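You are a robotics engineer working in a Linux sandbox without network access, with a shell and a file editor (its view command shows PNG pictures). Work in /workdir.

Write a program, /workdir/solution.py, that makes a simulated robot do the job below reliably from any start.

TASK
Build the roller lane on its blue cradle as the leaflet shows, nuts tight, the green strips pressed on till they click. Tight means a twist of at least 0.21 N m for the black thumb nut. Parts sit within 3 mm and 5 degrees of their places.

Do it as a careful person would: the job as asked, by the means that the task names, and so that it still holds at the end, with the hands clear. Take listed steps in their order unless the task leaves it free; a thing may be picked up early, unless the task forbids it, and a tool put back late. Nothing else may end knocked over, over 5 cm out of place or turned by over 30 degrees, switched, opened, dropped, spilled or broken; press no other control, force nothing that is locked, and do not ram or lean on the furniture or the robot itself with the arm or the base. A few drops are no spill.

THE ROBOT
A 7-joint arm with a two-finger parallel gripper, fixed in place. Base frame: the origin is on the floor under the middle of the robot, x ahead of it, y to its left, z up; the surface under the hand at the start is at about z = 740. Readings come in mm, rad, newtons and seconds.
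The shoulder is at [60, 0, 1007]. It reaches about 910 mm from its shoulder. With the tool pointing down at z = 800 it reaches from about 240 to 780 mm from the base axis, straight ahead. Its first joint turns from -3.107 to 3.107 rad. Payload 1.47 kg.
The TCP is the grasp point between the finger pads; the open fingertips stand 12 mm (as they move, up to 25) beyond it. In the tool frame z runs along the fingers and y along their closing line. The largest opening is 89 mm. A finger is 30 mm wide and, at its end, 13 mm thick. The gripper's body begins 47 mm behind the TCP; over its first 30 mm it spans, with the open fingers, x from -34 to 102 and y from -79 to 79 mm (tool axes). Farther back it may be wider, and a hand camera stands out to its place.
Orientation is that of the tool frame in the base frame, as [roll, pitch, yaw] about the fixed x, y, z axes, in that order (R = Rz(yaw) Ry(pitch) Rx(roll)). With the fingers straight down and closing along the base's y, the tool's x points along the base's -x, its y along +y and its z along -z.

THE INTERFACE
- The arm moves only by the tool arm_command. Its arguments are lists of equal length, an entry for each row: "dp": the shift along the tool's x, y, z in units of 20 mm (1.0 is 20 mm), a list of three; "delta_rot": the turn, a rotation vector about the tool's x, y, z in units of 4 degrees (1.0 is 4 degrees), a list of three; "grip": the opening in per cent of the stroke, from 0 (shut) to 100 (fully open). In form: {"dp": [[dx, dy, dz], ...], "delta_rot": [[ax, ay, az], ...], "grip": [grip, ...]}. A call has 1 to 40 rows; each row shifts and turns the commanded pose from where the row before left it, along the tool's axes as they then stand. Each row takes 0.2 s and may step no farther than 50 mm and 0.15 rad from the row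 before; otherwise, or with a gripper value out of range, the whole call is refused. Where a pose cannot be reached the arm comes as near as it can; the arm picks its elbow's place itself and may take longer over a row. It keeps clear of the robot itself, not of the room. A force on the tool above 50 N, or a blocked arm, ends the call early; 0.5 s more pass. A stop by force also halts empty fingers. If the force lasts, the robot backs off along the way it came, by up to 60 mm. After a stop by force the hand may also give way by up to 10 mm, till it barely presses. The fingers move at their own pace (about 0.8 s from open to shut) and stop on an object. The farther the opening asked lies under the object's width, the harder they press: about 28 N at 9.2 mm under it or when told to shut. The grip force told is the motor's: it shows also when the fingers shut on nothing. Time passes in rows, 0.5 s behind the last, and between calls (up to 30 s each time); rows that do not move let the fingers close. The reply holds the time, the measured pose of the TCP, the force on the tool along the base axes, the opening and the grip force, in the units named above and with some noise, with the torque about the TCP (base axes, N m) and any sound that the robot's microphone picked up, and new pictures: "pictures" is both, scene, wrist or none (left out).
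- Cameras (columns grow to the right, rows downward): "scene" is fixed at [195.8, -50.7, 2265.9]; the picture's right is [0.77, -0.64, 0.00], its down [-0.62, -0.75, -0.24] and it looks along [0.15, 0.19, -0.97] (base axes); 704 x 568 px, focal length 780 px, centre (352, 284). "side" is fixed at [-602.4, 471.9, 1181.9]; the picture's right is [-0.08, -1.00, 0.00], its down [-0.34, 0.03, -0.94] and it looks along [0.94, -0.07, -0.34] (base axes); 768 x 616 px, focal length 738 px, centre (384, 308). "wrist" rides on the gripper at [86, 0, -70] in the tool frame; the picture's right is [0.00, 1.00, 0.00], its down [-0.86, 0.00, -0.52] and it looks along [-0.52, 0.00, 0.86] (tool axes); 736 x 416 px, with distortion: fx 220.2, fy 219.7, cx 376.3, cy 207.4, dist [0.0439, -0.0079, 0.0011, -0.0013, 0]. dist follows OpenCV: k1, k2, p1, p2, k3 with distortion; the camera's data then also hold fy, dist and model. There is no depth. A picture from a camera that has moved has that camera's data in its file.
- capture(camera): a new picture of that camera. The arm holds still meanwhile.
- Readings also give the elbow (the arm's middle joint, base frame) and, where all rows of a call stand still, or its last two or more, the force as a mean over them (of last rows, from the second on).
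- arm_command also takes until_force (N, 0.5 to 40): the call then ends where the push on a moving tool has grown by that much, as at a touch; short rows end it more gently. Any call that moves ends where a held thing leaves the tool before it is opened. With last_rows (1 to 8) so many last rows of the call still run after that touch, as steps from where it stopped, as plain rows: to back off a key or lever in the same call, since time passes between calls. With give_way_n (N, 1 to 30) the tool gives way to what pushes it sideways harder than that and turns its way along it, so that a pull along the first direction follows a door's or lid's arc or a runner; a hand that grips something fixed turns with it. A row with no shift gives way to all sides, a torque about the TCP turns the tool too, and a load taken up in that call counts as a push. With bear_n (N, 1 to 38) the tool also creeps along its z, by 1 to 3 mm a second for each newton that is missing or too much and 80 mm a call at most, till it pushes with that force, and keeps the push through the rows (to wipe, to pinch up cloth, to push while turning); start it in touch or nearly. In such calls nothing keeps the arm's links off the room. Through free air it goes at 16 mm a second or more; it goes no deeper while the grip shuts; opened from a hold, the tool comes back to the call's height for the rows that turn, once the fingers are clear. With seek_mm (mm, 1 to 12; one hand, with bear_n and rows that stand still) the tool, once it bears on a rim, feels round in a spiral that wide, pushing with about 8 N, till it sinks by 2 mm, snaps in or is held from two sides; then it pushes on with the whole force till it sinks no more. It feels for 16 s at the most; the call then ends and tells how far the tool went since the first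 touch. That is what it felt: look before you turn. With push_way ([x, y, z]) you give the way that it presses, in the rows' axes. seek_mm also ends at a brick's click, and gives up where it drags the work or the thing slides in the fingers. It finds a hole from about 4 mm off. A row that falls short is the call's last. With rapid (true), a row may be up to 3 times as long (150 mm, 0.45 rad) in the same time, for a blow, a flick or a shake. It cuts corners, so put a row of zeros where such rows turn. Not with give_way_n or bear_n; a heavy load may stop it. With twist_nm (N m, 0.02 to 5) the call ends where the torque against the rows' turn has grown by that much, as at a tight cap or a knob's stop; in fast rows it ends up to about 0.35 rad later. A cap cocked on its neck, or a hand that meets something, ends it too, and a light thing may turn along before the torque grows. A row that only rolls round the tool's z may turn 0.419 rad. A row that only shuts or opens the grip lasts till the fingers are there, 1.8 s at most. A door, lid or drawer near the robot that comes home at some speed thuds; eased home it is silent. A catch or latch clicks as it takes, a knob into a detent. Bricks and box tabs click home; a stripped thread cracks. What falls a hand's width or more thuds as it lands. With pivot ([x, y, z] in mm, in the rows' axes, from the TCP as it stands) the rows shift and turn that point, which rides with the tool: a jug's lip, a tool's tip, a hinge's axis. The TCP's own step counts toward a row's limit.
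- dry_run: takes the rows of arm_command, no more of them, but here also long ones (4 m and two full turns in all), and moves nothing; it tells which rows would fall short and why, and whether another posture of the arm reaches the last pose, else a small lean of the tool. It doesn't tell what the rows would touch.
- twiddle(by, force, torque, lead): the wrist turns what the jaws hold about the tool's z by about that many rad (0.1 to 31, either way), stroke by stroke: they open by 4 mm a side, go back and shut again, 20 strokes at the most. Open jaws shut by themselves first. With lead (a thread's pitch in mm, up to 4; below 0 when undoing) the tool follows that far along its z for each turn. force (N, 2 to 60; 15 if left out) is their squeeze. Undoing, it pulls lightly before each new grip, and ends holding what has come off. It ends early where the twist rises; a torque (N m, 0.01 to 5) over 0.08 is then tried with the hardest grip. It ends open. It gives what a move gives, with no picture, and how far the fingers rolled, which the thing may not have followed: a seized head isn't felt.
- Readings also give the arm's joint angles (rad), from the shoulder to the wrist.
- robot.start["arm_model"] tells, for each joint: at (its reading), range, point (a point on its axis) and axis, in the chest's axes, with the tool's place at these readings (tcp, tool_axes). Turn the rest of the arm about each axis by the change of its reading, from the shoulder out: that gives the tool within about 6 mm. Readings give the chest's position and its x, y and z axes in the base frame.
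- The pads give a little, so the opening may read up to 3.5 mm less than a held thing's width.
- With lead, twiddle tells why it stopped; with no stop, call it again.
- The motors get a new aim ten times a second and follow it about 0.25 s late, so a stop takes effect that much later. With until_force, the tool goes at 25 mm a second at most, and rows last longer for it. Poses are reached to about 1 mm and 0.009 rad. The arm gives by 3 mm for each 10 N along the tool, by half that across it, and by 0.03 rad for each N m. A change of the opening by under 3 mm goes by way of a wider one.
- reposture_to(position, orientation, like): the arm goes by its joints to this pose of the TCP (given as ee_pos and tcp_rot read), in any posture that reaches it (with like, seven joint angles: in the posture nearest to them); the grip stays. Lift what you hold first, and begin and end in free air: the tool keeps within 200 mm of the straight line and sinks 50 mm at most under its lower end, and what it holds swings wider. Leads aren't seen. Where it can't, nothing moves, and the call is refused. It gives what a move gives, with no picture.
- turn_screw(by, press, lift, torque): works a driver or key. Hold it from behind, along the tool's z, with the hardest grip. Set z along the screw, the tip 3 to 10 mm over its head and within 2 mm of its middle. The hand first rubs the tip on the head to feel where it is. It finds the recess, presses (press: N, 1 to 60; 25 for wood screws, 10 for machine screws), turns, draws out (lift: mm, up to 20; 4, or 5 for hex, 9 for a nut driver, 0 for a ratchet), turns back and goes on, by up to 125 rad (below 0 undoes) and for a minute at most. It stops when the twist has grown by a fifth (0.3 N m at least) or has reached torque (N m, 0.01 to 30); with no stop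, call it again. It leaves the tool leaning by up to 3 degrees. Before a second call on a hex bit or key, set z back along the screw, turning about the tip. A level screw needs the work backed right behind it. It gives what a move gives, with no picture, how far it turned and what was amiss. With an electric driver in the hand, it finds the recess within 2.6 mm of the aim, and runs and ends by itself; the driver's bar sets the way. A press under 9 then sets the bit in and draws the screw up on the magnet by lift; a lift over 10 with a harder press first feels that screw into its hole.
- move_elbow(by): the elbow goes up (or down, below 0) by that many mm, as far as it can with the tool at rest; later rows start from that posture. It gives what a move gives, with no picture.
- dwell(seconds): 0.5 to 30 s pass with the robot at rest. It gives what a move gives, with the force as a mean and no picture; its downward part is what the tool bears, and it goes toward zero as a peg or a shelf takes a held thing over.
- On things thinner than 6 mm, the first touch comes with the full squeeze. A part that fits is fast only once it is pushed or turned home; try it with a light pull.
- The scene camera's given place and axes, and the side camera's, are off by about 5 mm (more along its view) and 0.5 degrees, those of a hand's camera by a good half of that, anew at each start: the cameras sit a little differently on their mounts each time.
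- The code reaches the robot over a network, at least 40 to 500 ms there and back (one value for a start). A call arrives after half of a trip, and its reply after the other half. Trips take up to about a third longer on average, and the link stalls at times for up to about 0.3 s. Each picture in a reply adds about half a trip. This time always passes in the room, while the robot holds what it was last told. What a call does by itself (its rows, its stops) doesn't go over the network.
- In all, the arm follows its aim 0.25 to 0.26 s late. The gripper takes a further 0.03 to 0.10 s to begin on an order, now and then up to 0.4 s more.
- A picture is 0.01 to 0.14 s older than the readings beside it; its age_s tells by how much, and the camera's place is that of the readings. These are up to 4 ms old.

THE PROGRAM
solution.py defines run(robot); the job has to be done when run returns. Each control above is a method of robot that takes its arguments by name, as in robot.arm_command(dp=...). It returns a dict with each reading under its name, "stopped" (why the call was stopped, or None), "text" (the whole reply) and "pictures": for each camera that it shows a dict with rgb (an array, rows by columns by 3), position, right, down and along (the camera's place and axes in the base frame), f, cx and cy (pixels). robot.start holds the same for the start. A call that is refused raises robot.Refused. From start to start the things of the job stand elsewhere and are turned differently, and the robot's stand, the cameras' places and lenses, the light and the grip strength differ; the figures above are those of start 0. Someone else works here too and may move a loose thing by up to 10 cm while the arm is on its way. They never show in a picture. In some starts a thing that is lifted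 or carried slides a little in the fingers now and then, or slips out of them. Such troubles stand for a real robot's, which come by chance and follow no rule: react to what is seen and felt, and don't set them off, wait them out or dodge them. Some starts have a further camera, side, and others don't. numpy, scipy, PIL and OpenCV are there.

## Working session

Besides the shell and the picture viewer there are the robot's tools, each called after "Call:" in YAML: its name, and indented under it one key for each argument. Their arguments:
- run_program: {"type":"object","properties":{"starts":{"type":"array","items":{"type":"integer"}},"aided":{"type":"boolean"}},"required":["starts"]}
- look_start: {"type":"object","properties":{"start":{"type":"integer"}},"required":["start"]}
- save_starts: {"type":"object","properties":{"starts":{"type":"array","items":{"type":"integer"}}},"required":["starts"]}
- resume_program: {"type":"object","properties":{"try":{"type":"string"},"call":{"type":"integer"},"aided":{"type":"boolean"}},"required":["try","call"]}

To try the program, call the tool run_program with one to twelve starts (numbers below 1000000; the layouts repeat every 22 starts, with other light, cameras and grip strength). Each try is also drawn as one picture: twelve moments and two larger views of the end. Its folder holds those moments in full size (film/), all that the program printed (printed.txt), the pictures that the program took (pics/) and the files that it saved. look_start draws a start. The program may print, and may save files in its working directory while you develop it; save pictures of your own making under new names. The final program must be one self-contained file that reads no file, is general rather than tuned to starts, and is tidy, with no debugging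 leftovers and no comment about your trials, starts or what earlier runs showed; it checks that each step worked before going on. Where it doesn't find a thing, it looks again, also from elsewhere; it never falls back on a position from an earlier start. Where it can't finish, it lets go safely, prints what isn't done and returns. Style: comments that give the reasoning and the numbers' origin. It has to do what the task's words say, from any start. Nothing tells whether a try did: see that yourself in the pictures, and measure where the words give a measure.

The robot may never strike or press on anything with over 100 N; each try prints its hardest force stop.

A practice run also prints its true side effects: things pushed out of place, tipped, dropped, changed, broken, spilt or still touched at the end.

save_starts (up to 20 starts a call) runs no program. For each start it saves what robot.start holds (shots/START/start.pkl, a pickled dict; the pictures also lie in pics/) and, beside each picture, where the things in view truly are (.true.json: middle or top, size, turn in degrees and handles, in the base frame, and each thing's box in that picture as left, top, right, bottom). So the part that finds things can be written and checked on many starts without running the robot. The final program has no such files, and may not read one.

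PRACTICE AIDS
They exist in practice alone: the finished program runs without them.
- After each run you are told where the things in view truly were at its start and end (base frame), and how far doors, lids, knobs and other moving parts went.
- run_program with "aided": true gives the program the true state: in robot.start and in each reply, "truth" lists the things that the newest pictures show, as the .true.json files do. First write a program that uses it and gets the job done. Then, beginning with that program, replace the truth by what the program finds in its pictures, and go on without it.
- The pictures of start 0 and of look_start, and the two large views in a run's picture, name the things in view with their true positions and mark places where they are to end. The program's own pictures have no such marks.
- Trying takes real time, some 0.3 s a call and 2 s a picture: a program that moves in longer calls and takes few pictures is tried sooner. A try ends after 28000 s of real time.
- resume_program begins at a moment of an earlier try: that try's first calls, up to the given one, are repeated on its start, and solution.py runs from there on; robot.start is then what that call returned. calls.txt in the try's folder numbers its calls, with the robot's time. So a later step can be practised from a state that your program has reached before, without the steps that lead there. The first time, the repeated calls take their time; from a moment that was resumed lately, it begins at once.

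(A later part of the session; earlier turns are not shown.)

Call:
run_program:
  starts: [268,269,270,271,272,273,274,275,276,277,278,279]

```text
start 268: the program ran to its end; ended at 2644 s after 1408 calls; force stops 0; side effects: none; picture: runs/032_start268/film.png
truly, at the start (base frame, mm): blue lane cradle middle [390.0, 193.0, 757.0], turned -90.0 degrees; slotted rail middle [538.0, 195.0, 757.0], turned -95.0 degrees; slotted rail middle [634.0, 202.0, 757.0], turned -94.0 degrees; white roller middle [410.0, 503.0, 760.0], turned 78.0 degrees; white roller middle [383.0, 594.0, 762.0], turned 0.0 degrees; white roller middle [287.0, 532.0, 751.0], turned -97.0 degrees; white roller middle [651.0, 537.0, 751.0], turned -143.0 degrees; red brake roller middle [490.0, 678.0, 751.0], turned -79.0 degrees; white roller middle [388.0, 395.0, 751.0], turned -155.0 degrees; white roller middle [332.0, 665.0, 751.0], turned -168.0 degrees; red brake roller middle [603.0, 656.0, 751.0], turned 110.0 degrees; yellow end stop middle [516.0, -97.0, 782.0], turned -114.0 degrees; green guide strip middle [487.0, -244.0, 751.0], turned 11.0 degrees; green guide strip middle [472.0, -177.0, 751.0], turned -1.0 degrees; black thumb nut middle [350.0, -22.0, 762.0], turned -83.0 degrees; black thumb nut middle [436.0, 0.0, 762.0], turned -76.0 degrees
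truly, at the end (base frame, mm): blue lane cradle middle [387.0, 193.0, 757.0], turned -92.0 degrees; slotted rail middle [460.0, 228.0, 773.0], turned -92.0 degrees; slotted rail middle [317.0, 233.0, 773.0], turned 88.0 degrees; white roller middle [387.0, 131.0, 777.0], turned -2.0 degrees; white roller middle [392.0, 371.0, 777.0], turned -2.0 degrees; white roller middle [392.0, 331.0, 777.0], turned 178.0 degrees; white roller middle [388.0, 171.0, 777.0], turned 179.0 degrees; red brake roller middle [388.0, 211.0, 777.0], turned 178.0 degrees; white roller middle [389.0, 251.0, 777.0], turned 178.0 degrees; white roller middle [390.0, 291.0, 777.0], turned 178.0 degrees; red brake roller middle [603.0, 656.0, 751.0], turned 110.0 degrees; yellow end stop middle [516.0, -97.0, 782.0], turned -114.0 degrees; green guide strip middle [487.0, -244.0, 751.0], turned 11.0 degrees; green guide strip middle [472.0, -177.0, 751.0], turned -1.0 degrees; black thumb nut middle [465.0, 128.0, 781.0], turned -101.0 degrees; black thumb nut middle [312.0, 332.0, 781.0], turned -6.0 degrees
999 Part 9 a move ended early (it fell short).
1052 Part 9 a move ended early (it fell short).
1105 Part 9 a move ended early (it fell short).
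1183 Part 9 a move ended early (it fell short).
1238 Part 9 a move ended early (it fell short).
1310 Part 9 a move ended early (it fell short).
1364 Part 9 a move ended early (it fell short).
1416 Part 9 a move ended early (it fell short).
1466 Part 9 a move ended early (it fell short).
1518 Part 9 a move ended early (it fell short).
1845 Part 13 had to be laid down and taken anew.
1924 Part 14 there is no way to get at the red roller.
1983 Part 14 there is no way to get at the red roller.
2044 Part 14 there is no way to get at the red roller.
2125 Part 14 there is no way to get at the red roller.
2183 Part 14 there is no way to get at the red roller.
2263 Part 14 there is no way to get at the red roller.
2320 Part 14 there is no way to get at the red roller.
2380 Part 14 there is no way to get at the red roller.
2437 Part 14 there is no way to get at the red roller.
2496 Part 14 there is no way to get at the red roller.
2555 Part 14 there is no way to get at the red roller.
2613 Part 14 there is no way to get at the red roller.
2644 Not done: parts 14 (red roller), 15 (guide strip), 16 (guide

start 269: the program ran to its end; ended at 1840 s after 907 calls; force stops 0; side effects: none; picture: runs/032_start269/film.png
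truly, at the start (base frame, mm): blue lane cradle middle [340.0, -107.0, 757.0], turned -90.0 degrees; slotted rail middle [498.0, -76.0, 757.0], turned -88.0 degrees; slotted rail middle [601.0, -93.0, 757.0], turned -88.0 degrees; white roller middle [247.0, 322.0, 751.0], turned 53.0 degrees; white roller middle [350.0, 349.0, 756.0], turned -98.0 degrees; white roller middle [477.0, 156.0, 762.0], turned 0.0 degrees; white roller middle [583.0, 195.0, 751.0], turned -114.0 degrees; red brake roller middle [246.0, 171.0, 751.0], turned -94.0 degrees; white roller middle [333.0, 156.0, 762.0], turned 0.0 degrees; white roller middle [498.0, 335.0, 757.0], turned 114.0 degrees; red brake roller middle [459.0, 119.0, 751.0], turned 1.0 degrees; yellow end stop middle [574.0, -341.0, 782.0], turned -100.0 degrees; green guide strip middle [492.0, -425.0, 751.0], turned -174.0 degrees; green guide strip middle [375.0, -479.0, 751.0], turned 3.0 degrees; black thumb nut middle [511.0, -530.0, 762.0], turned -32.0 degrees; black thumb nut middle [348.0, -311.0, 762.0], turned -95.0 degrees
truly, at the end (base frame, mm): blue lane cradle middle [337.0, -105.0, 757.0], turned -91.0 degrees; slotted rail middle [410.0, -70.0, 773.0], turned -91.0 degrees; slotted rail middle [266.0, -67.0, 773.0], turned 89.0 degrees; white roller middle [339.0, -129.0, 777.0], turned -2.0 degrees; white roller middle [340.0, -49.0, 777.0], turned 179.0 degrees; white roller middle [340.0, 31.0, 777.0], turned -1.0 degrees; white roller middle [341.0, -9.0, 777.0], turned 179.0 degrees; red brake roller middle [337.0, -89.0, 777.0], turned 179.0 degrees; white roller middle [340.0, 71.0, 777.0], turned -1.0 degrees; white roller middle [337.0, -169.0, 777.0], turned -1.0 degrees; red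 brake roller middle [336.0, -208.0, 777.0], turned -1.0 degrees; yellow end stop middle [334.0, -247.0, 781.0], turned -91.0 degrees; green guide strip middle [389.0, -70.0, 795.0], turned 89.0 degrees; green guide strip middle [288.0, -68.0, 795.0], turned -91.0 degrees; black thumb nut middle [419.0, 30.0, 781.0], turned -26.0 degrees; black thumb nut middle [415.0, -170.0, 781.0], turned -116.0 degrees
1268 Part 9 is not in the fingers.
1840 The lane is built.

start 270: the program ran to its end; ended at 1482 s after 837 calls; force stops 0; side effects: none; picture: runs/032_start270/film.png
truly, at the start (base frame, mm): blue lane cradle middle [387.0, 306.0, 757.0], turned -45.0 degrees; slotted rail middle [461.0, 442.0, 757.0], turned -42.0 degrees; slotted rail middle [426.0, 610.0, 757.0], turned 136.0 degrees; white roller middle [100.0, 394.0, 751.0], turned 132.0 degrees; white roller middle [75.0, 552.0, 762.0], turned 43.0 degrees; white roller middle [275.0, 549.0, 762.0], turned 43.0 degrees; white roller middle [212.0, 616.0, 762.0], turned 43.0 degrees; red brake roller middle [107.0, 518.0, 762.0], turned 43.0 degrees; white roller middle [48.0, 622.0, 751.0], turned 6.0 degrees; white roller middle [154.0, 774.0, 751.0], turned 3.0 degrees; red brake roller middle [244.0, 582.0, 762.0], turned 43.0 degrees; yellow end stop middle [573.0, 190.0, 782.0], turned -51.0 degrees; green guide strip middle [659.0, 137.0, 751.0], turned 49.0 degrees; green guide strip middle [698.0, 106.0, 751.0], turned 47.0 degrees; black thumb nut middle [661.0, 314.0, 762.0], turned 71.0 degrees; black thumb nut middle [764.0, -2.0, 762.0], turned -56.0 degrees
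truly, at the end (base frame, mm): blue lane cradle middle [385.0, 304.0, 757.0], turned -45.0 degrees; slotted rail middle [410.0, 381.0, 773.0], turned -45.0 degrees; slotted rail middle [308.0, 280.0, 773.0], turned 135.0 degrees; white roller middle [401.0, 288.0, 777.0], turned 45.0 degrees; white roller middle [315.0, 372.0, 777.0], turned 45.0 degrees; white roller middle [260.0, 430.0, 777.0], turned 45.0 degrees; white roller middle [289.0, 401.0, 777.0], turned 45.0 degrees; red brake roller middle [458.0, 233.0, 777.0], turned 45.0 degrees; white roller middle [345.0, 345.0, 777.0], turned 45.0 degrees; white roller middle [430.0, 260.0, 777.0], turned 45.0 degrees; red brake roller middle [373.0, 316.0, 777.0], turned 45.0 degrees; yellow end stop middle [485.0, 205.0, 781.0], turned -45.0 degrees; green guide strip middle [394.0, 366.0, 795.0], turned 135.0 degrees; green guide strip middle [323.0, 295.0, 795.0], turned 135.0 degrees; black thumb nut middle [486.0, 316.0, 781.0], turned 52.0 degrees; black thumb nut middle [344.0, 457.0, 781.0], turned -44.0 degrees
1199 Part 13 had to be laid down and taken anew.
1482 The lane is built.

start 271: the program ran to its end; ended at 1416 s after 823 calls; force stops 0; side effects: none; picture: runs/032_start271/film.png
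truly, at the start (base frame, mm): blue lane cradle middle [440.0, 43.0, 757.0], turned -90.0 degrees; slotted rail middle [582.0, 76.0, 757.0], turned -89.0 degrees; slotted rail middle [663.0, 127.0, 757.0], turned -85.0 degrees; white roller middle [402.0, 329.0, 762.0], turned 0.0 degrees; white roller middle [401.0, 421.0, 762.0], turned 0.0 degrees; white roller middle [680.0, 428.0, 751.0], turned 80.0 degrees; white roller middle [545.0, 376.0, 762.0], turned 0.0 degrees; red brake roller middle [401.0, 375.0, 762.0], turned 0.0 degrees; white roller middle [455.0, 506.0, 751.0], turned 12.0 degrees; white roller middle [550.0, 485.0, 756.0], turned 99.0 degrees; red brake roller middle [546.0, 330.0, 762.0], turned 0.0 degrees; yellow end stop middle [574.0, -187.0, 782.0], turned -57.0 degrees; green guide strip middle [531.0, -257.0, 751.0], turned -1.0 degrees; green guide strip middle [535.0, -372.0, 751.0], turned -29.0 degrees; black thumb nut middle [682.0, -186.0, 762.0], turned 84.0 degrees; black thumb nut middle [379.0, -198.0, 762.0], turned 22.0 degrees
truly, at the end (base frame, mm): blue lane cradle middle [440.0, 44.0, 757.0], turned -90.0 degrees; slotted rail middle [511.0, 81.0, 773.0], turned -90.0 degrees; slotted rail middle [368.0, 81.0, 773.0], turned 90.0 degrees; white roller middle [439.0, 222.0, 777.0], turned 0.0 degrees; white roller middle [441.0, 141.0, 777.0], turned 0.0 degrees; white roller middle [441.0, -19.0, 777.0], turned 0.0 degrees; white roller middle [441.0, 181.0, 777.0], turned 0.0 degrees; red brake roller middle [441.0, -59.0, 777.0], turned 0.0 degrees; white roller middle [439.0, 21.0, 777.0], turned 0.0 degrees; white roller middle [441.0, 101.0, 777.0], turned 0.0 degrees; red brake roller middle [441.0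, 61.0, 777.0], turned 0.0 degrees; yellow end stop middle [439.0, -98.0, 781.0], turned -90.0 degrees; green guide strip middle [389.0, 81.0, 795.0], turned 90.0 degrees; green guide strip middle [490.0, 81.0, 795.0], turned 90.0 degrees; black thumb nut middle [519.0, 181.0, 781.0], turned 94.0 degrees; black thumb nut middle [361.0, 181.0, 781.0], turned 34.0 degrees
858 Part 8 was not under the hand.
1416 The lane is built.

start 272: the program ran to its end; ended at 1382 s after 797 calls; force stops 0; side effects: none; picture: runs/032_start272/film.png
truly, at the start (base frame, mm): blue lane cradle middle [390.0, -157.0, 757.0], turned -90.0 degrees; slotted rail middle [539.0, -133.0, 757.0], turned -93.0 degrees; slotted rail middle [619.0, -126.0, 757.0], turned -88.0 degrees; white roller middle [380.0, 43.0, 751.0], turned -160.0 degrees; white roller middle [395.0, 300.0, 751.0], turned 5.0 degrees; white roller middle [580.0, 323.0, 751.0], turned 170.0 degrees; white roller middle [637.0, 215.0, 751.0], turned -83.0 degrees; red brake roller middle [383.0, 198.0, 762.0], turned 0.0 degrees; white roller middle [383.0, 106.0, 762.0], turned 0.0 degrees; white roller middle [527.0, 244.0, 762.0], turned 0.0 degrees; red brake roller middle [527.0, 152.0, 762.0], turned 0.0 degrees; yellow end stop middle [600.0, -352.0, 782.0], turned -94.0 degrees; green guide strip middle [468.0, -485.0, 751.0], turned 4.0 degrees; green guide strip middle [439.0, -552.0, 751.0], turned 3.0 degrees; black thumb nut middle [499.0, -351.0, 762.0], turned 102.0 degrees; black thumb nut middle [326.0, -385.0, 762.0], turned -25.0 degrees
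truly, at the end (base frame, mm): blue lane cradle middle [389.0, -157.0, 757.0], turned -90.0 degrees; slotted rail middle [461.0, -121.0, 773.0], turned -90.0 degrees; slotted rail middle [318.0, -119.0, 773.0], turned 90.0 degrees; white roller middle [389.0, -180.0, 777.0], turned 180.0 degrees; white roller middle [390.0, -220.0, 777.0], turned -1.0 degrees; white roller middle [389.0, -100.0, 777.0], turned 179.0 degrees; white roller middle [390.0, -60.0, 777.0], turned 180.0 degrees; red brake roller middle [390.0, -260.0, 777.0], turned 0.0 degrees; white roller middle [390.0, 21.0, 777.0], turned -1.0 degrees; white roller middle [390.0, -20.0, 777.0], turned 0.0 degrees; red brake roller middle [390.0, -140.0, 777.0], turned 0.0 degrees; yellow end stop middle [390.0, -298.0, 781.0], turned -90.0 degrees; green guide strip middle [440.0, -120.0, 795.0], turned -90.0 degrees; green guide strip middle [339.0, -119.0, 795.0], turned -90.0 degrees; black thumb nut middle [468.0, -220.0, 781.0], turned 52.0 degrees; black thumb nut middle [310.0, -220.0, 781.0], turned -40.0 degrees
1382 The lane is built.

start 273: the program ran to its end; ended at 1570 s after 867 calls; force stops 0; side effects: none; picture: runs/032_start273/film.png
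truly, at the start (base frame, mm): blue lane cradle middle [352.0, 341.0, 757.0], turned -45.0 degrees; slotted rail middle [426.0, 483.0, 757.0], turned -48.0 degrees; slotted rail middle [491.0, 544.0, 757.0], turned -52.0 degrees; white roller middle [128.0, 555.0, 762.0], turned 45.0 degrees; white roller middle [124.0, 799.0, 751.0], turned -100.0 degrees; white roller middle [234.0, 526.0, 751.0], turned 45.0 degrees; white roller middle [279.0, 740.0, 751.0], turned 148.0 degrees; red brake roller middle [96.0, 588.0, 762.0], turned 45.0 degrees; white roller middle [75.0, 475.0, 751.0], turned -47.0 degrees; white roller middle [70.0, 767.0, 751.0], turned 136.0 degrees; red brake roller middle [230.0, 657.0, 762.0], turned 45.0 degrees; yellow end stop middle [633.0, 285.0, 782.0], turned -32.0 degrees; green guide strip middle [619.0, 169.0, 751.0], turned 47.0 degrees; green guide strip middle [661.0, 115.0, 751.0], turned 37.0 degrees; black thumb nut middle [697.0, 339.0, 762.0], turned 25.0 degrees; black thumb nut middle [484.0, 110.0, 762.0], turned -113.0 degrees
truly, at the end (base frame, mm): blue lane cradle middle [351.0, 341.0, 757.0], turned -45.0 degrees; slotted rail middle [375.0, 418.0, 773.0], turned -45.0 degrees; slotted rail middle [275.0, 316.0, 773.0], turned 135.0 degrees; white roller middle [226.0, 465.0, 777.0], turned 45.0 degrees; white roller middle [312.0, 382.0, 777.0], turned -135.0 degrees; white roller middle [254.0, 438.0, 777.0], turned 45.0 degrees; white roller middle [396.0, 296.0, 777.0], turned 45.0 degrees; red brake roller middle [424.0, 268.0, 777.0], turned 45.0 degrees; white roller middle [283.0, 409.0, 777.0], turned -135.0 degrees; white roller middle [369.0, 325.0, 777.0], turned 45.0 degrees; red brake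 roller middle [340.0, 353.0, 777.0], turned 45.0 degrees; yellow end stop middle [451.0, 241.0, 781.0], turned -45.0 degrees; green guide strip middle [360.0, 403.0, 795.0], turned 135.0 degrees; green guide strip middle [290.0, 331.0, 795.0], turned 135.0 degrees; black thumb nut middle [310.0, 494.0, 781.0], turned 28.0 degrees; black thumb nut middle [340.0, 241.0, 781.0], turned -130.0 degrees
876 Part 6 does not get tight.
1310 Part 13 had to be laid down and taken anew.
1570 The lane is built.

start 274: the program ran to its end; ended at 904 s after 556 calls; force stops 0; side effects: none; picture: runs/032_start274/film.png
truly, at the start (base frame, mm): blue lane cradle middle [340.0, 43.0, 757.0], turned -90.0 degrees; slotted rail middle [494.0, 89.0, 757.0], turned -91.0 degrees; slotted rail middle [569.0, 80.0, 757.0], turned -90.0 degrees; white roller middle [333.0, 352.0, 762.0], turned 0.0 degrees; white roller middle [457.0, 405.0, 760.0], turned -100.0 degrees; white roller middle [477.0, 306.0, 762.0], turned 0.0 degrees; white roller middle [241.0, 287.0, 751.0], turned -76.0 degrees; red brake roller middle [333.0, 398.0, 762.0], turned 0.0 degrees; white roller middle [324.0, 537.0, 751.0], turned 146.0 degrees; white roller middle [467.0, 542.0, 751.0], turned 123.0 degrees; red brake roller middle [396.0, 243.0, 751.0], turned -158.0 degrees; yellow end stop middle [521.0, -144.0, 782.0], turned -114.0 degrees; green guide strip middle [409.0, -452.0, 751.0], turned -15.0 degrees; green guide strip middle [574.0, -265.0, 751.0], turned -178.0 degrees; black thumb nut middle [252.0, -233.0, 762.0], turned 162.0 degrees; black thumb nut middle [367.0, -331.0, 762.0], turned 39.0 degrees
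truly, at the end (base frame, mm): blue lane cradle middle [340.0, 43.0, 757.0], turned -90.0 degrees; slotted rail middle [412.0, 80.0, 773.0], turned -90.0 degrees; slotted rail middle [570.0, 79.0, 757.0], turned -89.0 degrees; white roller middle [333.0, 352.0, 762.0], turned 0.0 degrees; white roller middle [457.0, 405.0, 760.0], turned -100.0 degrees; white roller middle [477.0, 306.0, 762.0], turned 0.0 degrees; white roller middle [478.0, -327.0, 751.0], turned -180.0 degrees; red brake roller middle [333.0, 398.0, 762.0], turned 0.0 degrees; white roller middle [324.0, 537.0, 751.0], turned 146.0 degrees; white roller middle [467.0, 542.0, 751.0], turned 123.0 degrees; red brake roller middle [478.0, -217.0, 751.0], turned 179.0 degrees; yellow end stop middle [521.0, -144.0, 782.0], turned -114.0 degrees; green guide strip middle [409.0, -452.0, 751.0], turned -15.0 degrees; green guide strip middle [574.0, -265.0, 751.0], turned -178.0 degrees; black thumb nut middle [252.0, -233.0, 762.0], turned 162.0 degrees; black thumb nut middle [367.0, -331.0, 762.0], turned 39.0 degrees
247 Part 2 there is no clear way.
298 Part 2 there is no clear way.
346 Part 2 there is no clear way.
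419 Part 2 there is no clear way.
469 Part 2 there is no clear way.
546 Part 2 there is no clear way.
604 Part 2 there is no clear way.
658 Part 2 there is no clear way.
714 Part 2 there is no clear way.
769 Part 2 there is no clear way.
825 Part 2 there is no clear way.
878 Part 2 there is no clear way.
904 Not done: parts 2 (rail), 3 (thumb nut), 4 (thumb nut), 5 (t

start 275: the program ran to its end; ended at 2135 s after 1046 calls; force stops 0; side effects: none; picture: runs/032_start275/film.png
truly, at the start (base frame, mm): blue lane cradle middle [387.0, 235.0, 757.0], turned -45.0 degrees; slotted rail middle [474.0, 373.0, 757.0], turned -44.0 degrees; slotted rail middle [536.0, 409.0, 757.0], turned -44.0 degrees; white roller middle [163.0, 449.0, 762.0], turned 45.0 degrees; white roller middle [98.0, 514.0, 762.0], turned 45.0 degrees; white roller middle [255.0, 564.0, 760.0], turned -33.0 degrees; white roller middle [151.0, 575.0, 760.0], turned 135.0 degrees; red brake roller middle [373.0, 622.0, 751.0], turned -46.0 degrees; white roller middle [252.0, 355.0, 751.0], turned 68.0 degrees; white roller middle [197.0, 683.0, 751.0], turned 38.0 degrees; red brake roller middle [27.0, 535.0, 751.0], turned 32.0 degrees; yellow end stop middle [696.0, 216.0, 782.0], turned -49.0 degrees; green guide strip middle [776.0, 138.0, 751.0], turned 48.0 degrees; green guide strip middle [719.0, -47.0, 751.0], turned -116.0 degrees; black thumb nut middle [526.0, 84.0, 762.0], turned -155.0 degrees; black thumb nut middle [637.0, 139.0, 762.0], turned 135.0 degrees
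truly, at the end (base frame, mm): blue lane cradle middle [386.0, 234.0, 757.0], turned -45.0 degrees; slotted rail middle [410.0, 311.0, 773.0], turned -45.0 degrees; slotted rail middle [309.0, 210.0, 773.0], turned 135.0 degrees; white roller middle [260.0, 359.0, 777.0], turned 45.0 degrees; white roller middle [317.0, 303.0, 777.0], turned 45.0 degrees; white roller middle [290.0, 332.0, 777.0], turned -135.0 degrees; white roller middle [431.0, 190.0, 777.0], turned 45.0 degrees; red brake roller middle [374.0, 247.0, 777.0], turned -135.0 degrees; white roller middle [345.0, 275.0, 777.0], turned 45.0 degrees; white roller middle [402.0, 219.0, 777.0], turned 45.0 degrees; red brake roller middle [458.0, 161.0, 777.0], turned 45.0 degrees; yellow end stop middle [486.0, 135.0, 781.0], turned -45.0 degrees; green guide strip middle [395.0, 296.0, 795.0], turned -45.0 degrees; green guide strip middle [324.0, 225.0, 795.0], turned 135.0 degrees; black thumb nut middle [233.0, 275.0, 781.0], turned -172.0 degrees; black thumb nut middle [345.0, 387.0, 781.0], turned 117.0 degrees
330 Part 3 row 1: the held thing left the tool; the commanded po
1362 Part 12 row 9: the held thing left the tool; the commanded p
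1524 Part 12 was not where it had been.
1641 Part 13 row 10: the held thing left the tool; the commanded 
1757 Part 13 had to be drawn into the open.
2134 The lane is built.

start 276: the program ran to its end; ended at 1982 s after 1228 calls; force stops 0; side effects: none; picture: runs/032_start276/film.png
truly, at the start (base frame, mm): blue lane cradle middle [422.0, 271.0, 757.0], turned -45.0 degrees; slotted rail middle [489.0, 399.0, 757.0], turned -44.0 degrees; slotted rail middle [564.0, 467.0, 757.0], turned 140.0 degrees; white roller middle [199.0, 484.0, 762.0], turned 45.0 degrees; white roller middle [47.0, 531.0, 751.0], turned -142.0 degrees; white roller middle [217.0, 694.0, 751.0], turned -145.0 degrees; white roller middle [300.0, 583.0, 760.0], turned -46.0 degrees; red brake roller middle [166.0, 517.0, 762.0], turned 45.0 degrees; white roller middle [258.0, 426.0, 758.0], turned -60.0 degrees; white roller middle [360.0, 698.0, 751.0], turned -18.0 degrees; red brake roller middle [112.0, 610.0, 756.0], turned -38.0 degrees; yellow end stop middle [733.0, 241.0, 782.0], turned -25.0 degrees; green guide strip middle [776.0, -32.0, 751.0], turned -129.0 degrees; green guide strip middle [695.0, 38.0, 751.0], turned 46.0 degrees; black thumb nut middle [638.0, 246.0, 762.0], turned 51.0 degrees; black thumb nut middle [567.0, 61.0, 762.0], turned 81.0 degrees
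truly, at the end (base frame, mm): blue lane cradle middle [422.0, 270.0, 757.0], turned -45.0 degrees; slotted rail middle [447.0, 346.0, 773.0], turned -45.0 degrees; slotted rail middle [345.0, 245.0, 773.0], turned 135.0 degrees; white roller middle [296.0, 394.0, 777.0], turned 45.0 degrees; white roller middle [326.0, 367.0, 777.0], turned -135.0 degrees; white roller middle [467.0, 226.0, 777.0], turned -135.0 degrees; white roller middle [380.0, 309.0, 777.0], turned -135.0 degrees; red brake roller middle [410.0, 282.0, 777.0], turned 45.0 degrees; white roller middle [353.0, 338.0, 777.0], turned -135.0 degrees; white roller middle [439.0, 254.0, 777.0], turned 45.0 degrees; red brake roller middle [495.0, 198.0, 777.0], turned -135.0 degrees; yellow end stop middle [521.0, 170.0, 781.0], turned -45.0 degrees; green guide strip middle [360.0, 260.0, 795.0], turned 135.0 degrees; green guide strip middle [431.0, 331.0, 795.0], turned -45.0 degrees; black thumb nut middle [522.0, 281.0, 781.0], turned 32.0 degrees; black thumb nut middle [380.0, 422.0, 781.0], turned -16.0 degrees
171 Part 1 was not under the hand.
585 Part 5 row 2: the held thing left the tool; the commanded po
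788 Part 6 the cradle is not where it was.
860 Part 6 row 25: the held thing left the tool; the commanded p
954 Part 6 had to be laid down and taken anew.
1018 Part 6 row 2: the held thing left the tool; the commanded po
1529 Part 13 is not in the fingers.
1619 Part 13 had to be laid down and taken anew.
1826 Part 16 row 3: the held thing left the tool; the commanded p
1982 The lane is built.

start 277: the program ran to its end; ended at 1495 s after 877 calls; force stops 0; side effects: none; picture: runs/032_start277/film.png
truly, at the start (base frame, mm): blue lane cradle middle [390.0, -57.0, 757.0], turned -90.0 degrees; slotted rail middle [555.0, -74.0, 757.0], turned -89.0 degrees; slotted rail middle [628.0, -51.0, 757.0], turned 88.0 degrees; white roller middle [385.0, 355.0, 760.0], turned 55.0 degrees; white roller middle [284.0, 269.0, 751.0], turned -71.0 degrees; white roller middle [527.0, 206.0, 762.0], turned 0.0 degrees; white roller middle [527.0, 298.0, 762.0], turned 0.0 degrees; red brake roller middle [521.0, 420.0, 751.0], turned -23.0 degrees; white roller middle [333.0, 135.0, 751.0], turned 10.0 degrees; white roller middle [527.0, 344.0, 762.0], turned 0.0 degrees; red brake roller middle [527.0, 252.0, 762.0], turned 0.0 degrees; yellow end stop middle [522.0, -293.0, 782.0], turned -87.0 degrees; green guide strip middle [534.0, -348.0, 751.0], turned 0.0 degrees; green guide strip middle [429.0, -415.0, 751.0], turned 2.0 degrees; black thumb nut middle [366.0, -267.0, 762.0], turned -2.0 degrees; black thumb nut middle [433.0, -252.0, 762.0], turned 168.0 degrees
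truly, at the end (base frame, mm): blue lane cradle middle [389.0, -57.0, 757.0], turned -90.0 degrees; slotted rail middle [461.0, -21.0, 773.0], turned -90.0 degrees; slotted rail middle [318.0, -20.0, 773.0], turned 90.0 degrees; white roller middle [390.0, 0.0, 777.0], turned 0.0 degrees; white roller middle [388.0, 80.0, 777.0], turned -180.0 degrees; white roller middle [390.0, 120.0, 777.0], turned 0.0 degrees; white roller middle [390.0, 40.0, 777.0], turned 0.0 degrees; red brake roller middle [389.0, -161.0, 777.0], turned 0.0 degrees; white roller middle [387.0, -120.0, 777.0], turned 0.0 degrees; white roller middle [389.0, -80.0, 777.0], turned 0.0 degrees; red brake roller middle [389.0, -40.0, 777.0], turned 0.0 degrees; yellow end stop middle [389.0, -198.0, 781.0], turned -90.0 degrees; green guide strip middle [339.0, -20.0, 795.0], turned -90.0 degrees; green guide strip middle [440.0, -20.0, 795.0], turned -90.0 degrees; black thumb nut middle [311.0, 80.0, 781.0], turned 10.0 degrees; black thumb nut middle [468.0, -120.0, 781.0], turned 118.0 degrees
234 Part 2 was not under the hand.
1315 Part 15 the hand met something on its way down.
1495 The lane is built.

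start 278: the program ran to its end; ended at 1903 s after 920 calls; force stops 0; side effects: none; picture: runs/032_start278/film.png
truly, at the start (base frame, mm): blue lane cradle middle [440.0, 43.0, 757.0], turned -90.0 degrees; slotted rail middle [586.0, 53.0, 757.0], turned -86.0 degrees; slotted rail middle [676.0, 84.0, 757.0], turned -89.0 degrees; white roller middle [421.0, 298.0, 760.0], turned -101.0 degrees; white roller middle [550.0, 537.0, 751.0], turned -45.0 degrees; white roller middle [565.0, 296.0, 762.0], turned 4.0 degrees; white roller middle [558.0, 388.0, 762.0], turned 4.0 degrees; red brake roller middle [415.0, 378.0, 762.0], turned 4.0 degrees; white roller middle [430.0, 536.0, 751.0], turned -93.0 degrees; white roller middle [555.0, 434.0, 762.0], turned 4.0 degrees; red brake roller middle [673.0, 395.0, 751.0], turned -74.0 degrees; yellow end stop middle [570.0, -208.0, 782.0], turned -123.0 degrees; green guide strip middle [499.0, -291.0, 751.0], turned 0.0 degrees; green guide strip middle [500.0, -323.0, 751.0], turned 0.0 degrees; black thumb nut middle [409.0, -236.0, 762.0], turned 2.0 degrees; black thumb nut middle [536.0, -362.0, 762.0], turned 141.0 degrees
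truly, at the end (base frame, mm): blue lane cradle middle [438.0, 43.0, 757.0], turned -90.0 degrees; slotted rail middle [510.0, 79.0, 773.0], turned -90.0 degrees; slotted rail middle [366.0, 81.0, 773.0], turned 90.0 degrees; white roller middle [439.0, 220.0, 777.0], turned 180.0 degrees; white roller middle [437.0, -20.0, 777.0], turned 179.0 degrees; white roller middle [438.0, 180.0, 777.0], turned -1.0 degrees; white roller middle [438.0, 140.0, 777.0], turned -1.0 degrees; red brake roller middle [439.0, 60.0, 777.0], turned -1.0 degrees; white roller middle [439.0, 20.0, 777.0], turned 179.0 degrees; white roller middle [437.0, 100.0, 777.0], turned -1.0 degrees; red brake roller middle [437.0, -60.0, 777.0], turned 179.0 degrees; yellow end stop middle [437.0, -98.0, 781.0], turned -90.0 degrees; green guide strip middle [488.0, 79.0, 795.0], turned 90.0 degrees; green guide strip middle [388.0, 81.0, 795.0], turned 90.0 degrees; black thumb nut middle [516.0, -21.0, 781.0], turned -16.0 degrees; black thumb nut middle [518.0, 179.0, 781.0], turned 153.0 degrees
360 Part 1 does not go into its seat.
1703 Part 15 was not under the hand.
1903 The lane is built.

start 279: the program ran to its end; ended at 1488 s after 869 calls; force stops 0; side effects: none; picture: runs/032_start279/film.png
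truly, at the start (base frame, mm): blue lane cradle middle [401.0, 63.0, 757.0], turned -92.0 degrees; slotted rail middle [607.0, 74.0, 757.0], turned -90.0 degrees; slotted rail middle [696.0, 21.0, 757.0], turned -85.0 degrees; white roller middle [321.0, 313.0, 751.0], turned -58.0 degrees; white roller middle [423.0, 537.0, 751.0], turned 56.0 degrees; white roller middle [555.0, 328.0, 762.0], turned 1.0 degrees; white roller middle [703.0, 371.0, 751.0], turned 1.0 degrees; red brake roller middle [318.0, 481.0, 751.0], turned -67.0 degrees; white roller middle [528.0, 549.0, 751.0], turned -105.0 degrees; white roller middle [670.0, 457.0, 751.0], turned -99.0 degrees; red brake roller middle [554.0, 374.0, 762.0], turned 1.0 degrees; yellow end stop middle [589.0, -160.0, 782.0], turned -77.0 degrees; green guide strip middle [615.0, -267.0, 751.0], turned -11.0 degrees; green guide strip middle [530.0, -347.0, 751.0], turned -4.0 degrees; black thumb nut middle [358.0, -129.0, 762.0], turned -17.0 degrees; black thumb nut middle [440.0, -170.0, 762.0], turned -86.0 degrees
truly, at the end (base frame, mm): blue lane cradle middle [401.0, 62.0, 757.0], turned -93.0 degrees; slotted rail middle [474.0, 96.0, 773.0], turned -92.0 degrees; slotted rail middle [331.0, 102.0, 773.0], turned 87.0 degrees; white roller middle [404.0, 119.0, 777.0], turned 178.0 degrees; white roller middle [407.0, 198.0, 777.0], turned -2.0 degrees; white roller middle [409.0, 239.0, 777.0], turned -2.0 degrees; white roller middle [406.0, 158.0, 777.0], turned -2.0 degrees; red brake roller middle [397.0, -41.0, 777.0], turned 178.0 degrees; white roller middle [401.0, 39.0, 777.0], turned 178.0 degrees; white roller middle [400.0, -1.0, 777.0], turned 178.0 degrees; red brake roller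 middle [402.0, 79.0, 777.0], turned -3.0 degrees; yellow end stop middle [395.0, -79.0, 781.0], turned -93.0 degrees; green guide strip middle [453.0, 97.0, 795.0], turned 88.0 degrees; green guide strip middle [352.0, 101.0, 795.0], turned 87.0 degrees; black thumb nut middle [319.0, 3.0, 781.0], turned -31.0 degrees; black thumb nut middle [477.0, -4.0, 781.0], turned -103.0 degrees
555 Part 5 was not under the hand.
941 Part 8 was not under the hand.
1488 The lane is built.
```

```bash
cd /workdir; sed -n '/STEP 2 /,$p' runs/032_start274/log.txt | head -32 | cut -c1-170; head -22 runs/032_start274/log.txt | cut -c1-100; echo; sed -n '/STEP 9 /,$p' runs/032_start268/log.txt | head -42 | cut -c1-260
```

```text
225 #126 p30 ==== STEP 2 rail
225 #126 p30 PICK rail [  2.7 237.5   0.1] y0.4 p-0.0 r0.1
233 #134 p33   measure 3 rail [  2.8 237.3  -0.2] y0.4 p-0.0 r0.2 m0.98 moved 0.3 
233 #134 p33   follow 3 tray [-291.5   59.4    0.1] y0.3 p-0.1 r-0.1 m0.63 moved 4.1 
239 #138 p34   follow 1 rail [  2.8 237.3  -0.2] y0.3 p0.0 r0.2 m0.97 moved 0.1 
239 #138 p34   measure 4 rail [  2.8 237.3  -0.2] y0.4 p-0.0 r0.2 m0.97 moved 0.0 
247 #143 p34   feel False [  2.4 237.3  20. ] y0.5 p-0.1 r0.2 F [-0.9, 0.2, -2.3] M [-0.02, 0.03, 0.0]
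Part 2 (rail): there is no clear way.
247 #143 p34 PUT DOWN [  2.8 237.3  -0.2] y0.4 p-0.0 r0.2
259 #146 p34   feel False [  2.3 237.2  35.8] y0.5 p0.1 r0.2 F [-0.1, -1.2, -2.3] M [0.02, 0.03, 0.04]
266 #151 p35   feel True [  3.5 238.7  -0.2] y0.5 p0.1 r0.2 F [-0.3, 0.5, 1.1] M [-0.21, 0.06, -0.06]
277 #160 p38   follow 3 cradle [ 4.   0.5 -0.3] y0.3 p-0.0 r0.0 m0.68 moved 0.3 
277 #160 p38 ==== STEP 2 rail
277 #160 p38 PICK rail [  2.8 237.3  -0.2] y0.4 p-0.0 r0.2
285 #168 p41   measure 3 rail [  3.2 237.6  -0.6] y0.5 p-0.0 r0.1 m0.99 moved 0.7 
285 #168 p41   follow 3 tray [-291.6   59.5    0.1] y0.3 p-0.2 r-0.0 m0.64 moved 0.2 
291 #172 p42   follow 1 rail [  5.4 238.   -0.4] y0.4 p-0.1 r0.2 m0.98 moved 2.2 
291 #172 p42   measure 4 rail [  3.3 237.7  -0.5] y0.4 p-0.1 r-0.1 m0.99 moved 0.2 
298 #176 p42   feel False [  3.5 237.1  18. ] y0.6 p-0.2 r0.1 F [-1.0, -0.5, -2.2] M [0.0, 0.02, -0.02]
Part 2 (rail): there is no clear way.
298 #176 p42 PUT DOWN [  3.3 237.7  -0.5] y0.4 p-0.1 r-0.1
308 #178 p42   feel False [  3.7 237.5  35.6] y0.6 p-0.1 r0.1 F [0.6, 0.2, -1.2] M [0.03, 0.0, 0.02]
314 #181 p43   feel True [  3.2 237.4  -0.5] y0.6 p-0.1 r0.1 F [0.0, -0.3, -0.3] M [-0.16, -0.01, -0.07]
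324 #190 p46   follow 3 cradle [ 4.   0.3 -0.3] y0.3 p-0.0 r0.0 m0.67 moved 0.1 
324 #190 p46 ==== STEP 2 rail
324 #190 p46 PICK rail [  3.3 237.7  -0.5] y0.4 p-0.1 r-0.1
331 #198 p49   measure 3 rail [  3.3 236.9  -0.4] y0.7 p0.0 r0.2 m0.98 moved 0.8 
331 #198 p49   follow 3 tray [-291.6   59.3   -0.1] y0.3 p-0.2 r-0.1 m0.61 moved 0.3 
337 #202 p50   follow 1 rail [  3.2 237.2  -0.4] y0.6 p-0.0 r0.2 m0.98 moved 0.4 
337 #202 p50   measure 4 rail [  3.3 237.   -0.3] y0.6 p-0.0 r0.1 m0.97 moved 0.2 
346 #208 p50   feel False [  2.3 237.1  19.3] y0.5 p-0.1 r0.1 F [-0.6, -0.8, -2.1] M [0.03, 0.04, -0.03]
Part 2 (rail): there is no clear way.
51 #27 p12 discover 11 False 28s missing {}
       cradle [ 3.9  0.2 -0.3] y0.3 p0.1 r0.0
       rail [ -5.3 162.5  -0.1] y-0.9 p-0.1 r0.2
       rail [  2.7 237.5   0.1] y0.4 p-0.0 r0.1
       leaflet [-48.  278.1   6. ] y2.1 p-0.1 r60.2
       guide strip [349.  236.7  -0.3] y92.5 p0.2 r-2.7
       guide strip [535.5  72.3  -0.5] y75.0 p0.1 r-0.0
       end stop [227.5 182.8   8.3] y66.1 p-0.1 r0.0
       holder [227.5 182.8   8.3] y66.1 p-0.1 r0.0
       red roller [-159.5   55.2   10.6] y112.1 p-0.0 r0.1
       red roller [-314.3  -10.7   22.2] y90.4 p-0.0 r-0.0
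       white roller [-458.7  125.    11. ] y33.6 p-0.0 r0.0
       white roller [-322.1  115.2   20.7] y169.6 p-2.9 r-0.0
       white roller [-452.9  -17.7   11.4] y56.6 p-0.1 r0.0
       white roller [-202.  -100.1   11.1] y14.3 p-0.1 r-0.0
       white roller [-222.8  134.9   22.7] y90.5 p-0.3 r0.3
       white roller [-268.1   -8.8   22.7] y90.7 p-0.5 r-0.0
       thumb nut [414.9  28.9  -0.8] y0.0 p-0.1 r-0.0
       thumb nut [244.5 -51.4  -0.5] y0.0 p-0.1 r-0.0
       thumb nut [291.6  42.1  -0.5] y0.0 p-0.0 r-0.0
       thumb nut [318.8 -86.   -0.7] y0.0 p-0.1 r-0.0
       tray [-291.8   63.4    0.1] y0.3 p-0.1 r-0.0

970 #513 p87 ==== STEP 9 white roller
970 #513 p87 PICK white roller [-433.2  -59.    11.5] y101.8 p-0.0 r0.0
981 #521 p90   measure 3 white roller [-431.8  -59.7   11.3] y102.4 p-0.0 r0.0 m0.82 moved 1.6 
981 #521 p90   follow 3 tray [-290.1   63.     0.2] y0.3 p-0.6 r0.2 m0.33 moved 2.2 
987 #525 p91   follow 1 white roller [-431.8  -59.4   11.4] y102.3 p-0.0 r0.0 m0.66 moved 0.3 
987 #525 p91   measure 4 white roller [-431.8  -59.7   11.3] y102.3 p0.0 r0.0 m0.75 moved 0.0 
995 #530 p91   feel False [-432.8  -59.3   31.7] y102.3 p0.1 r0.3 F [-0.6, -0.8, -0.3] M [-0.01, 0.05, 0.01]
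Part 9 (white roller): a move ended early (it fell short).
999 #533 p91 PUT DOWN [-431.8  -59.7   11.3] y102.3 p0.0 r0.0
1004 #535 p91   feel False [-432.2  -59.7   31.7] y102.5 p0.1 r0.3 F [-0.4, 0.3, -0.4] M [0.01, 0.0, 0.02]
1004 #536 p92   slide [-1.  0.  0.] -1 deg planned 
1011 #541 p92   feel True [-432.5  -59.4   11. ] y102.4 p0.1 r0.1 F [-0.6, 0.0, 1.5] M [0.0, 0.0, 0.0]
1022 #550 p95   follow 3 cradle [ 2.5 -4.  -0.2] y-1.6 p-0.1 r-0.1 m0.72 moved 0.3 
1022 #550 p95 ==== STEP 9 white roller
1022 #550 p95 PICK white roller [-431.8  -59.7   11.3] y102.3 p0.0 r0.0
1034 #558 p98   measure 3 white roller [-432.6  -59.7   11.3] y102.2 p-0.0 r0.0 m0.83 moved 0.8 
1034 #558 p98   follow 3 tray [-289.3   63.1    0. ] y0.4 p-0.8 r0.2 m0.36 moved 0.8 
1041 #562 p99   follow 1 white roller [-432.   -62.8   11.4] y102.4 p-0.0 r0.0 m0.76 moved 3.2 
1041 #562 p99   measure 4 white roller [-432.7  -59.7   11.4] y102.4 p0.0 r0.0 m0.76 moved 0.2 
1048 #566 p99   feel False [-431.4  -59.5   30.2] y102.3 p-0.1 r-0.1 F [-0.3, -0.4, -0.1] M [0.02, 0.03, -0.01]
Part 9 (white roller): a move ended early (it fell short).
1052 #569 p99 PUT DOWN [-432.7  -59.7   11.4] y102.4 p0.0 r0.0
1057 #571 p99   feel False [-432.9  -59.8   29.9] y102.3 p0.1 r0.4 F [0.6, 0.3, -0.8] M [0.03, 0.0, -0.03]
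1057 #572 p100   slide [-0.5  0.  -0.5] 0 deg planned 
1064 #577 p100   feel True [-433.2  -60.6   11.7] y102.4 p-0.0 r0.5 F [0.0, 0.4, 0.6] M [-0.03, 0.05, 0.02]
1075 #586 p103   follow 3 cradle [ 2.2 -3.7  0.2] y-1.6 p-0.1 r-0.2 m0.73 moved 0.5 
1075 #586 p103 ==== STEP 9 white roller
1075 #586 p103 PICK white roller [-432.7  -59.7   11.4] y102.4 p0.0 r0.0
1086 #594 p106   measure 3 white roller [-433.6  -60.7   11.3] y102.4 p-0.0 r0.0 m0.82 moved 1.3 
1086 #594 p106   follow 3 tray [-289.4   63.3   -0.2] y0.4 p-0.8 r0.3 m0.34 moved 0.3 
1092 #598 p107   follow 1 white roller [-433.1  -62.5   11.4] y102.4 p-0.0 r0.0 m0.80 moved 1.9 
1092 #598 p107   measure 4 white roller [-433.5  -60.9   11.3] y102.3 p0.0 r0.0 m0.77 moved 0.2 
1102 #605 p107   feel False [-434.1  -61.    32.2] y102.3 p0.3 r-0.0 F [0.0, 0.2, -1.0] M [0.01, 0.01, -0.02]
Part 9 (white roller): a move ended early (it fell short).
1105 #608 p107 PUT DOWN [-433.5  -60.9   11.3] y102.3 p0.0 r0.0
1110 #610 p107   feel False [-432.7  -61.4   30.3] y102.3 p0.1 r0.1 F [0.1, -0.8, -0.5] M [0.03, 0.02, -0.01]
1110 #611 p108   slide [ 0.  0. -1.] 0 deg planned 
1117 #616 p108   feel True [-435.1  -61.4   11.6] y102.3 p0.2 r0.1 F [-1.1, 0.6, 0.9] M [0.02, -0.05, -0.03]
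1128 #625 p111   follow 3 cradle [ 2.3 -3.6  0.2] y-1.6 p-0.1 r-0.2 m0.72 moved 0.1 
1128 #625 p111 SEARCH None
1147 #638 p117   follow 6 tray [-293.3   63.2    0.3] y-0.1 p-0.1 r0.2 m0.77 moved 3.9 
1147 #638 p117 discover 6 False 0s missing {}
```

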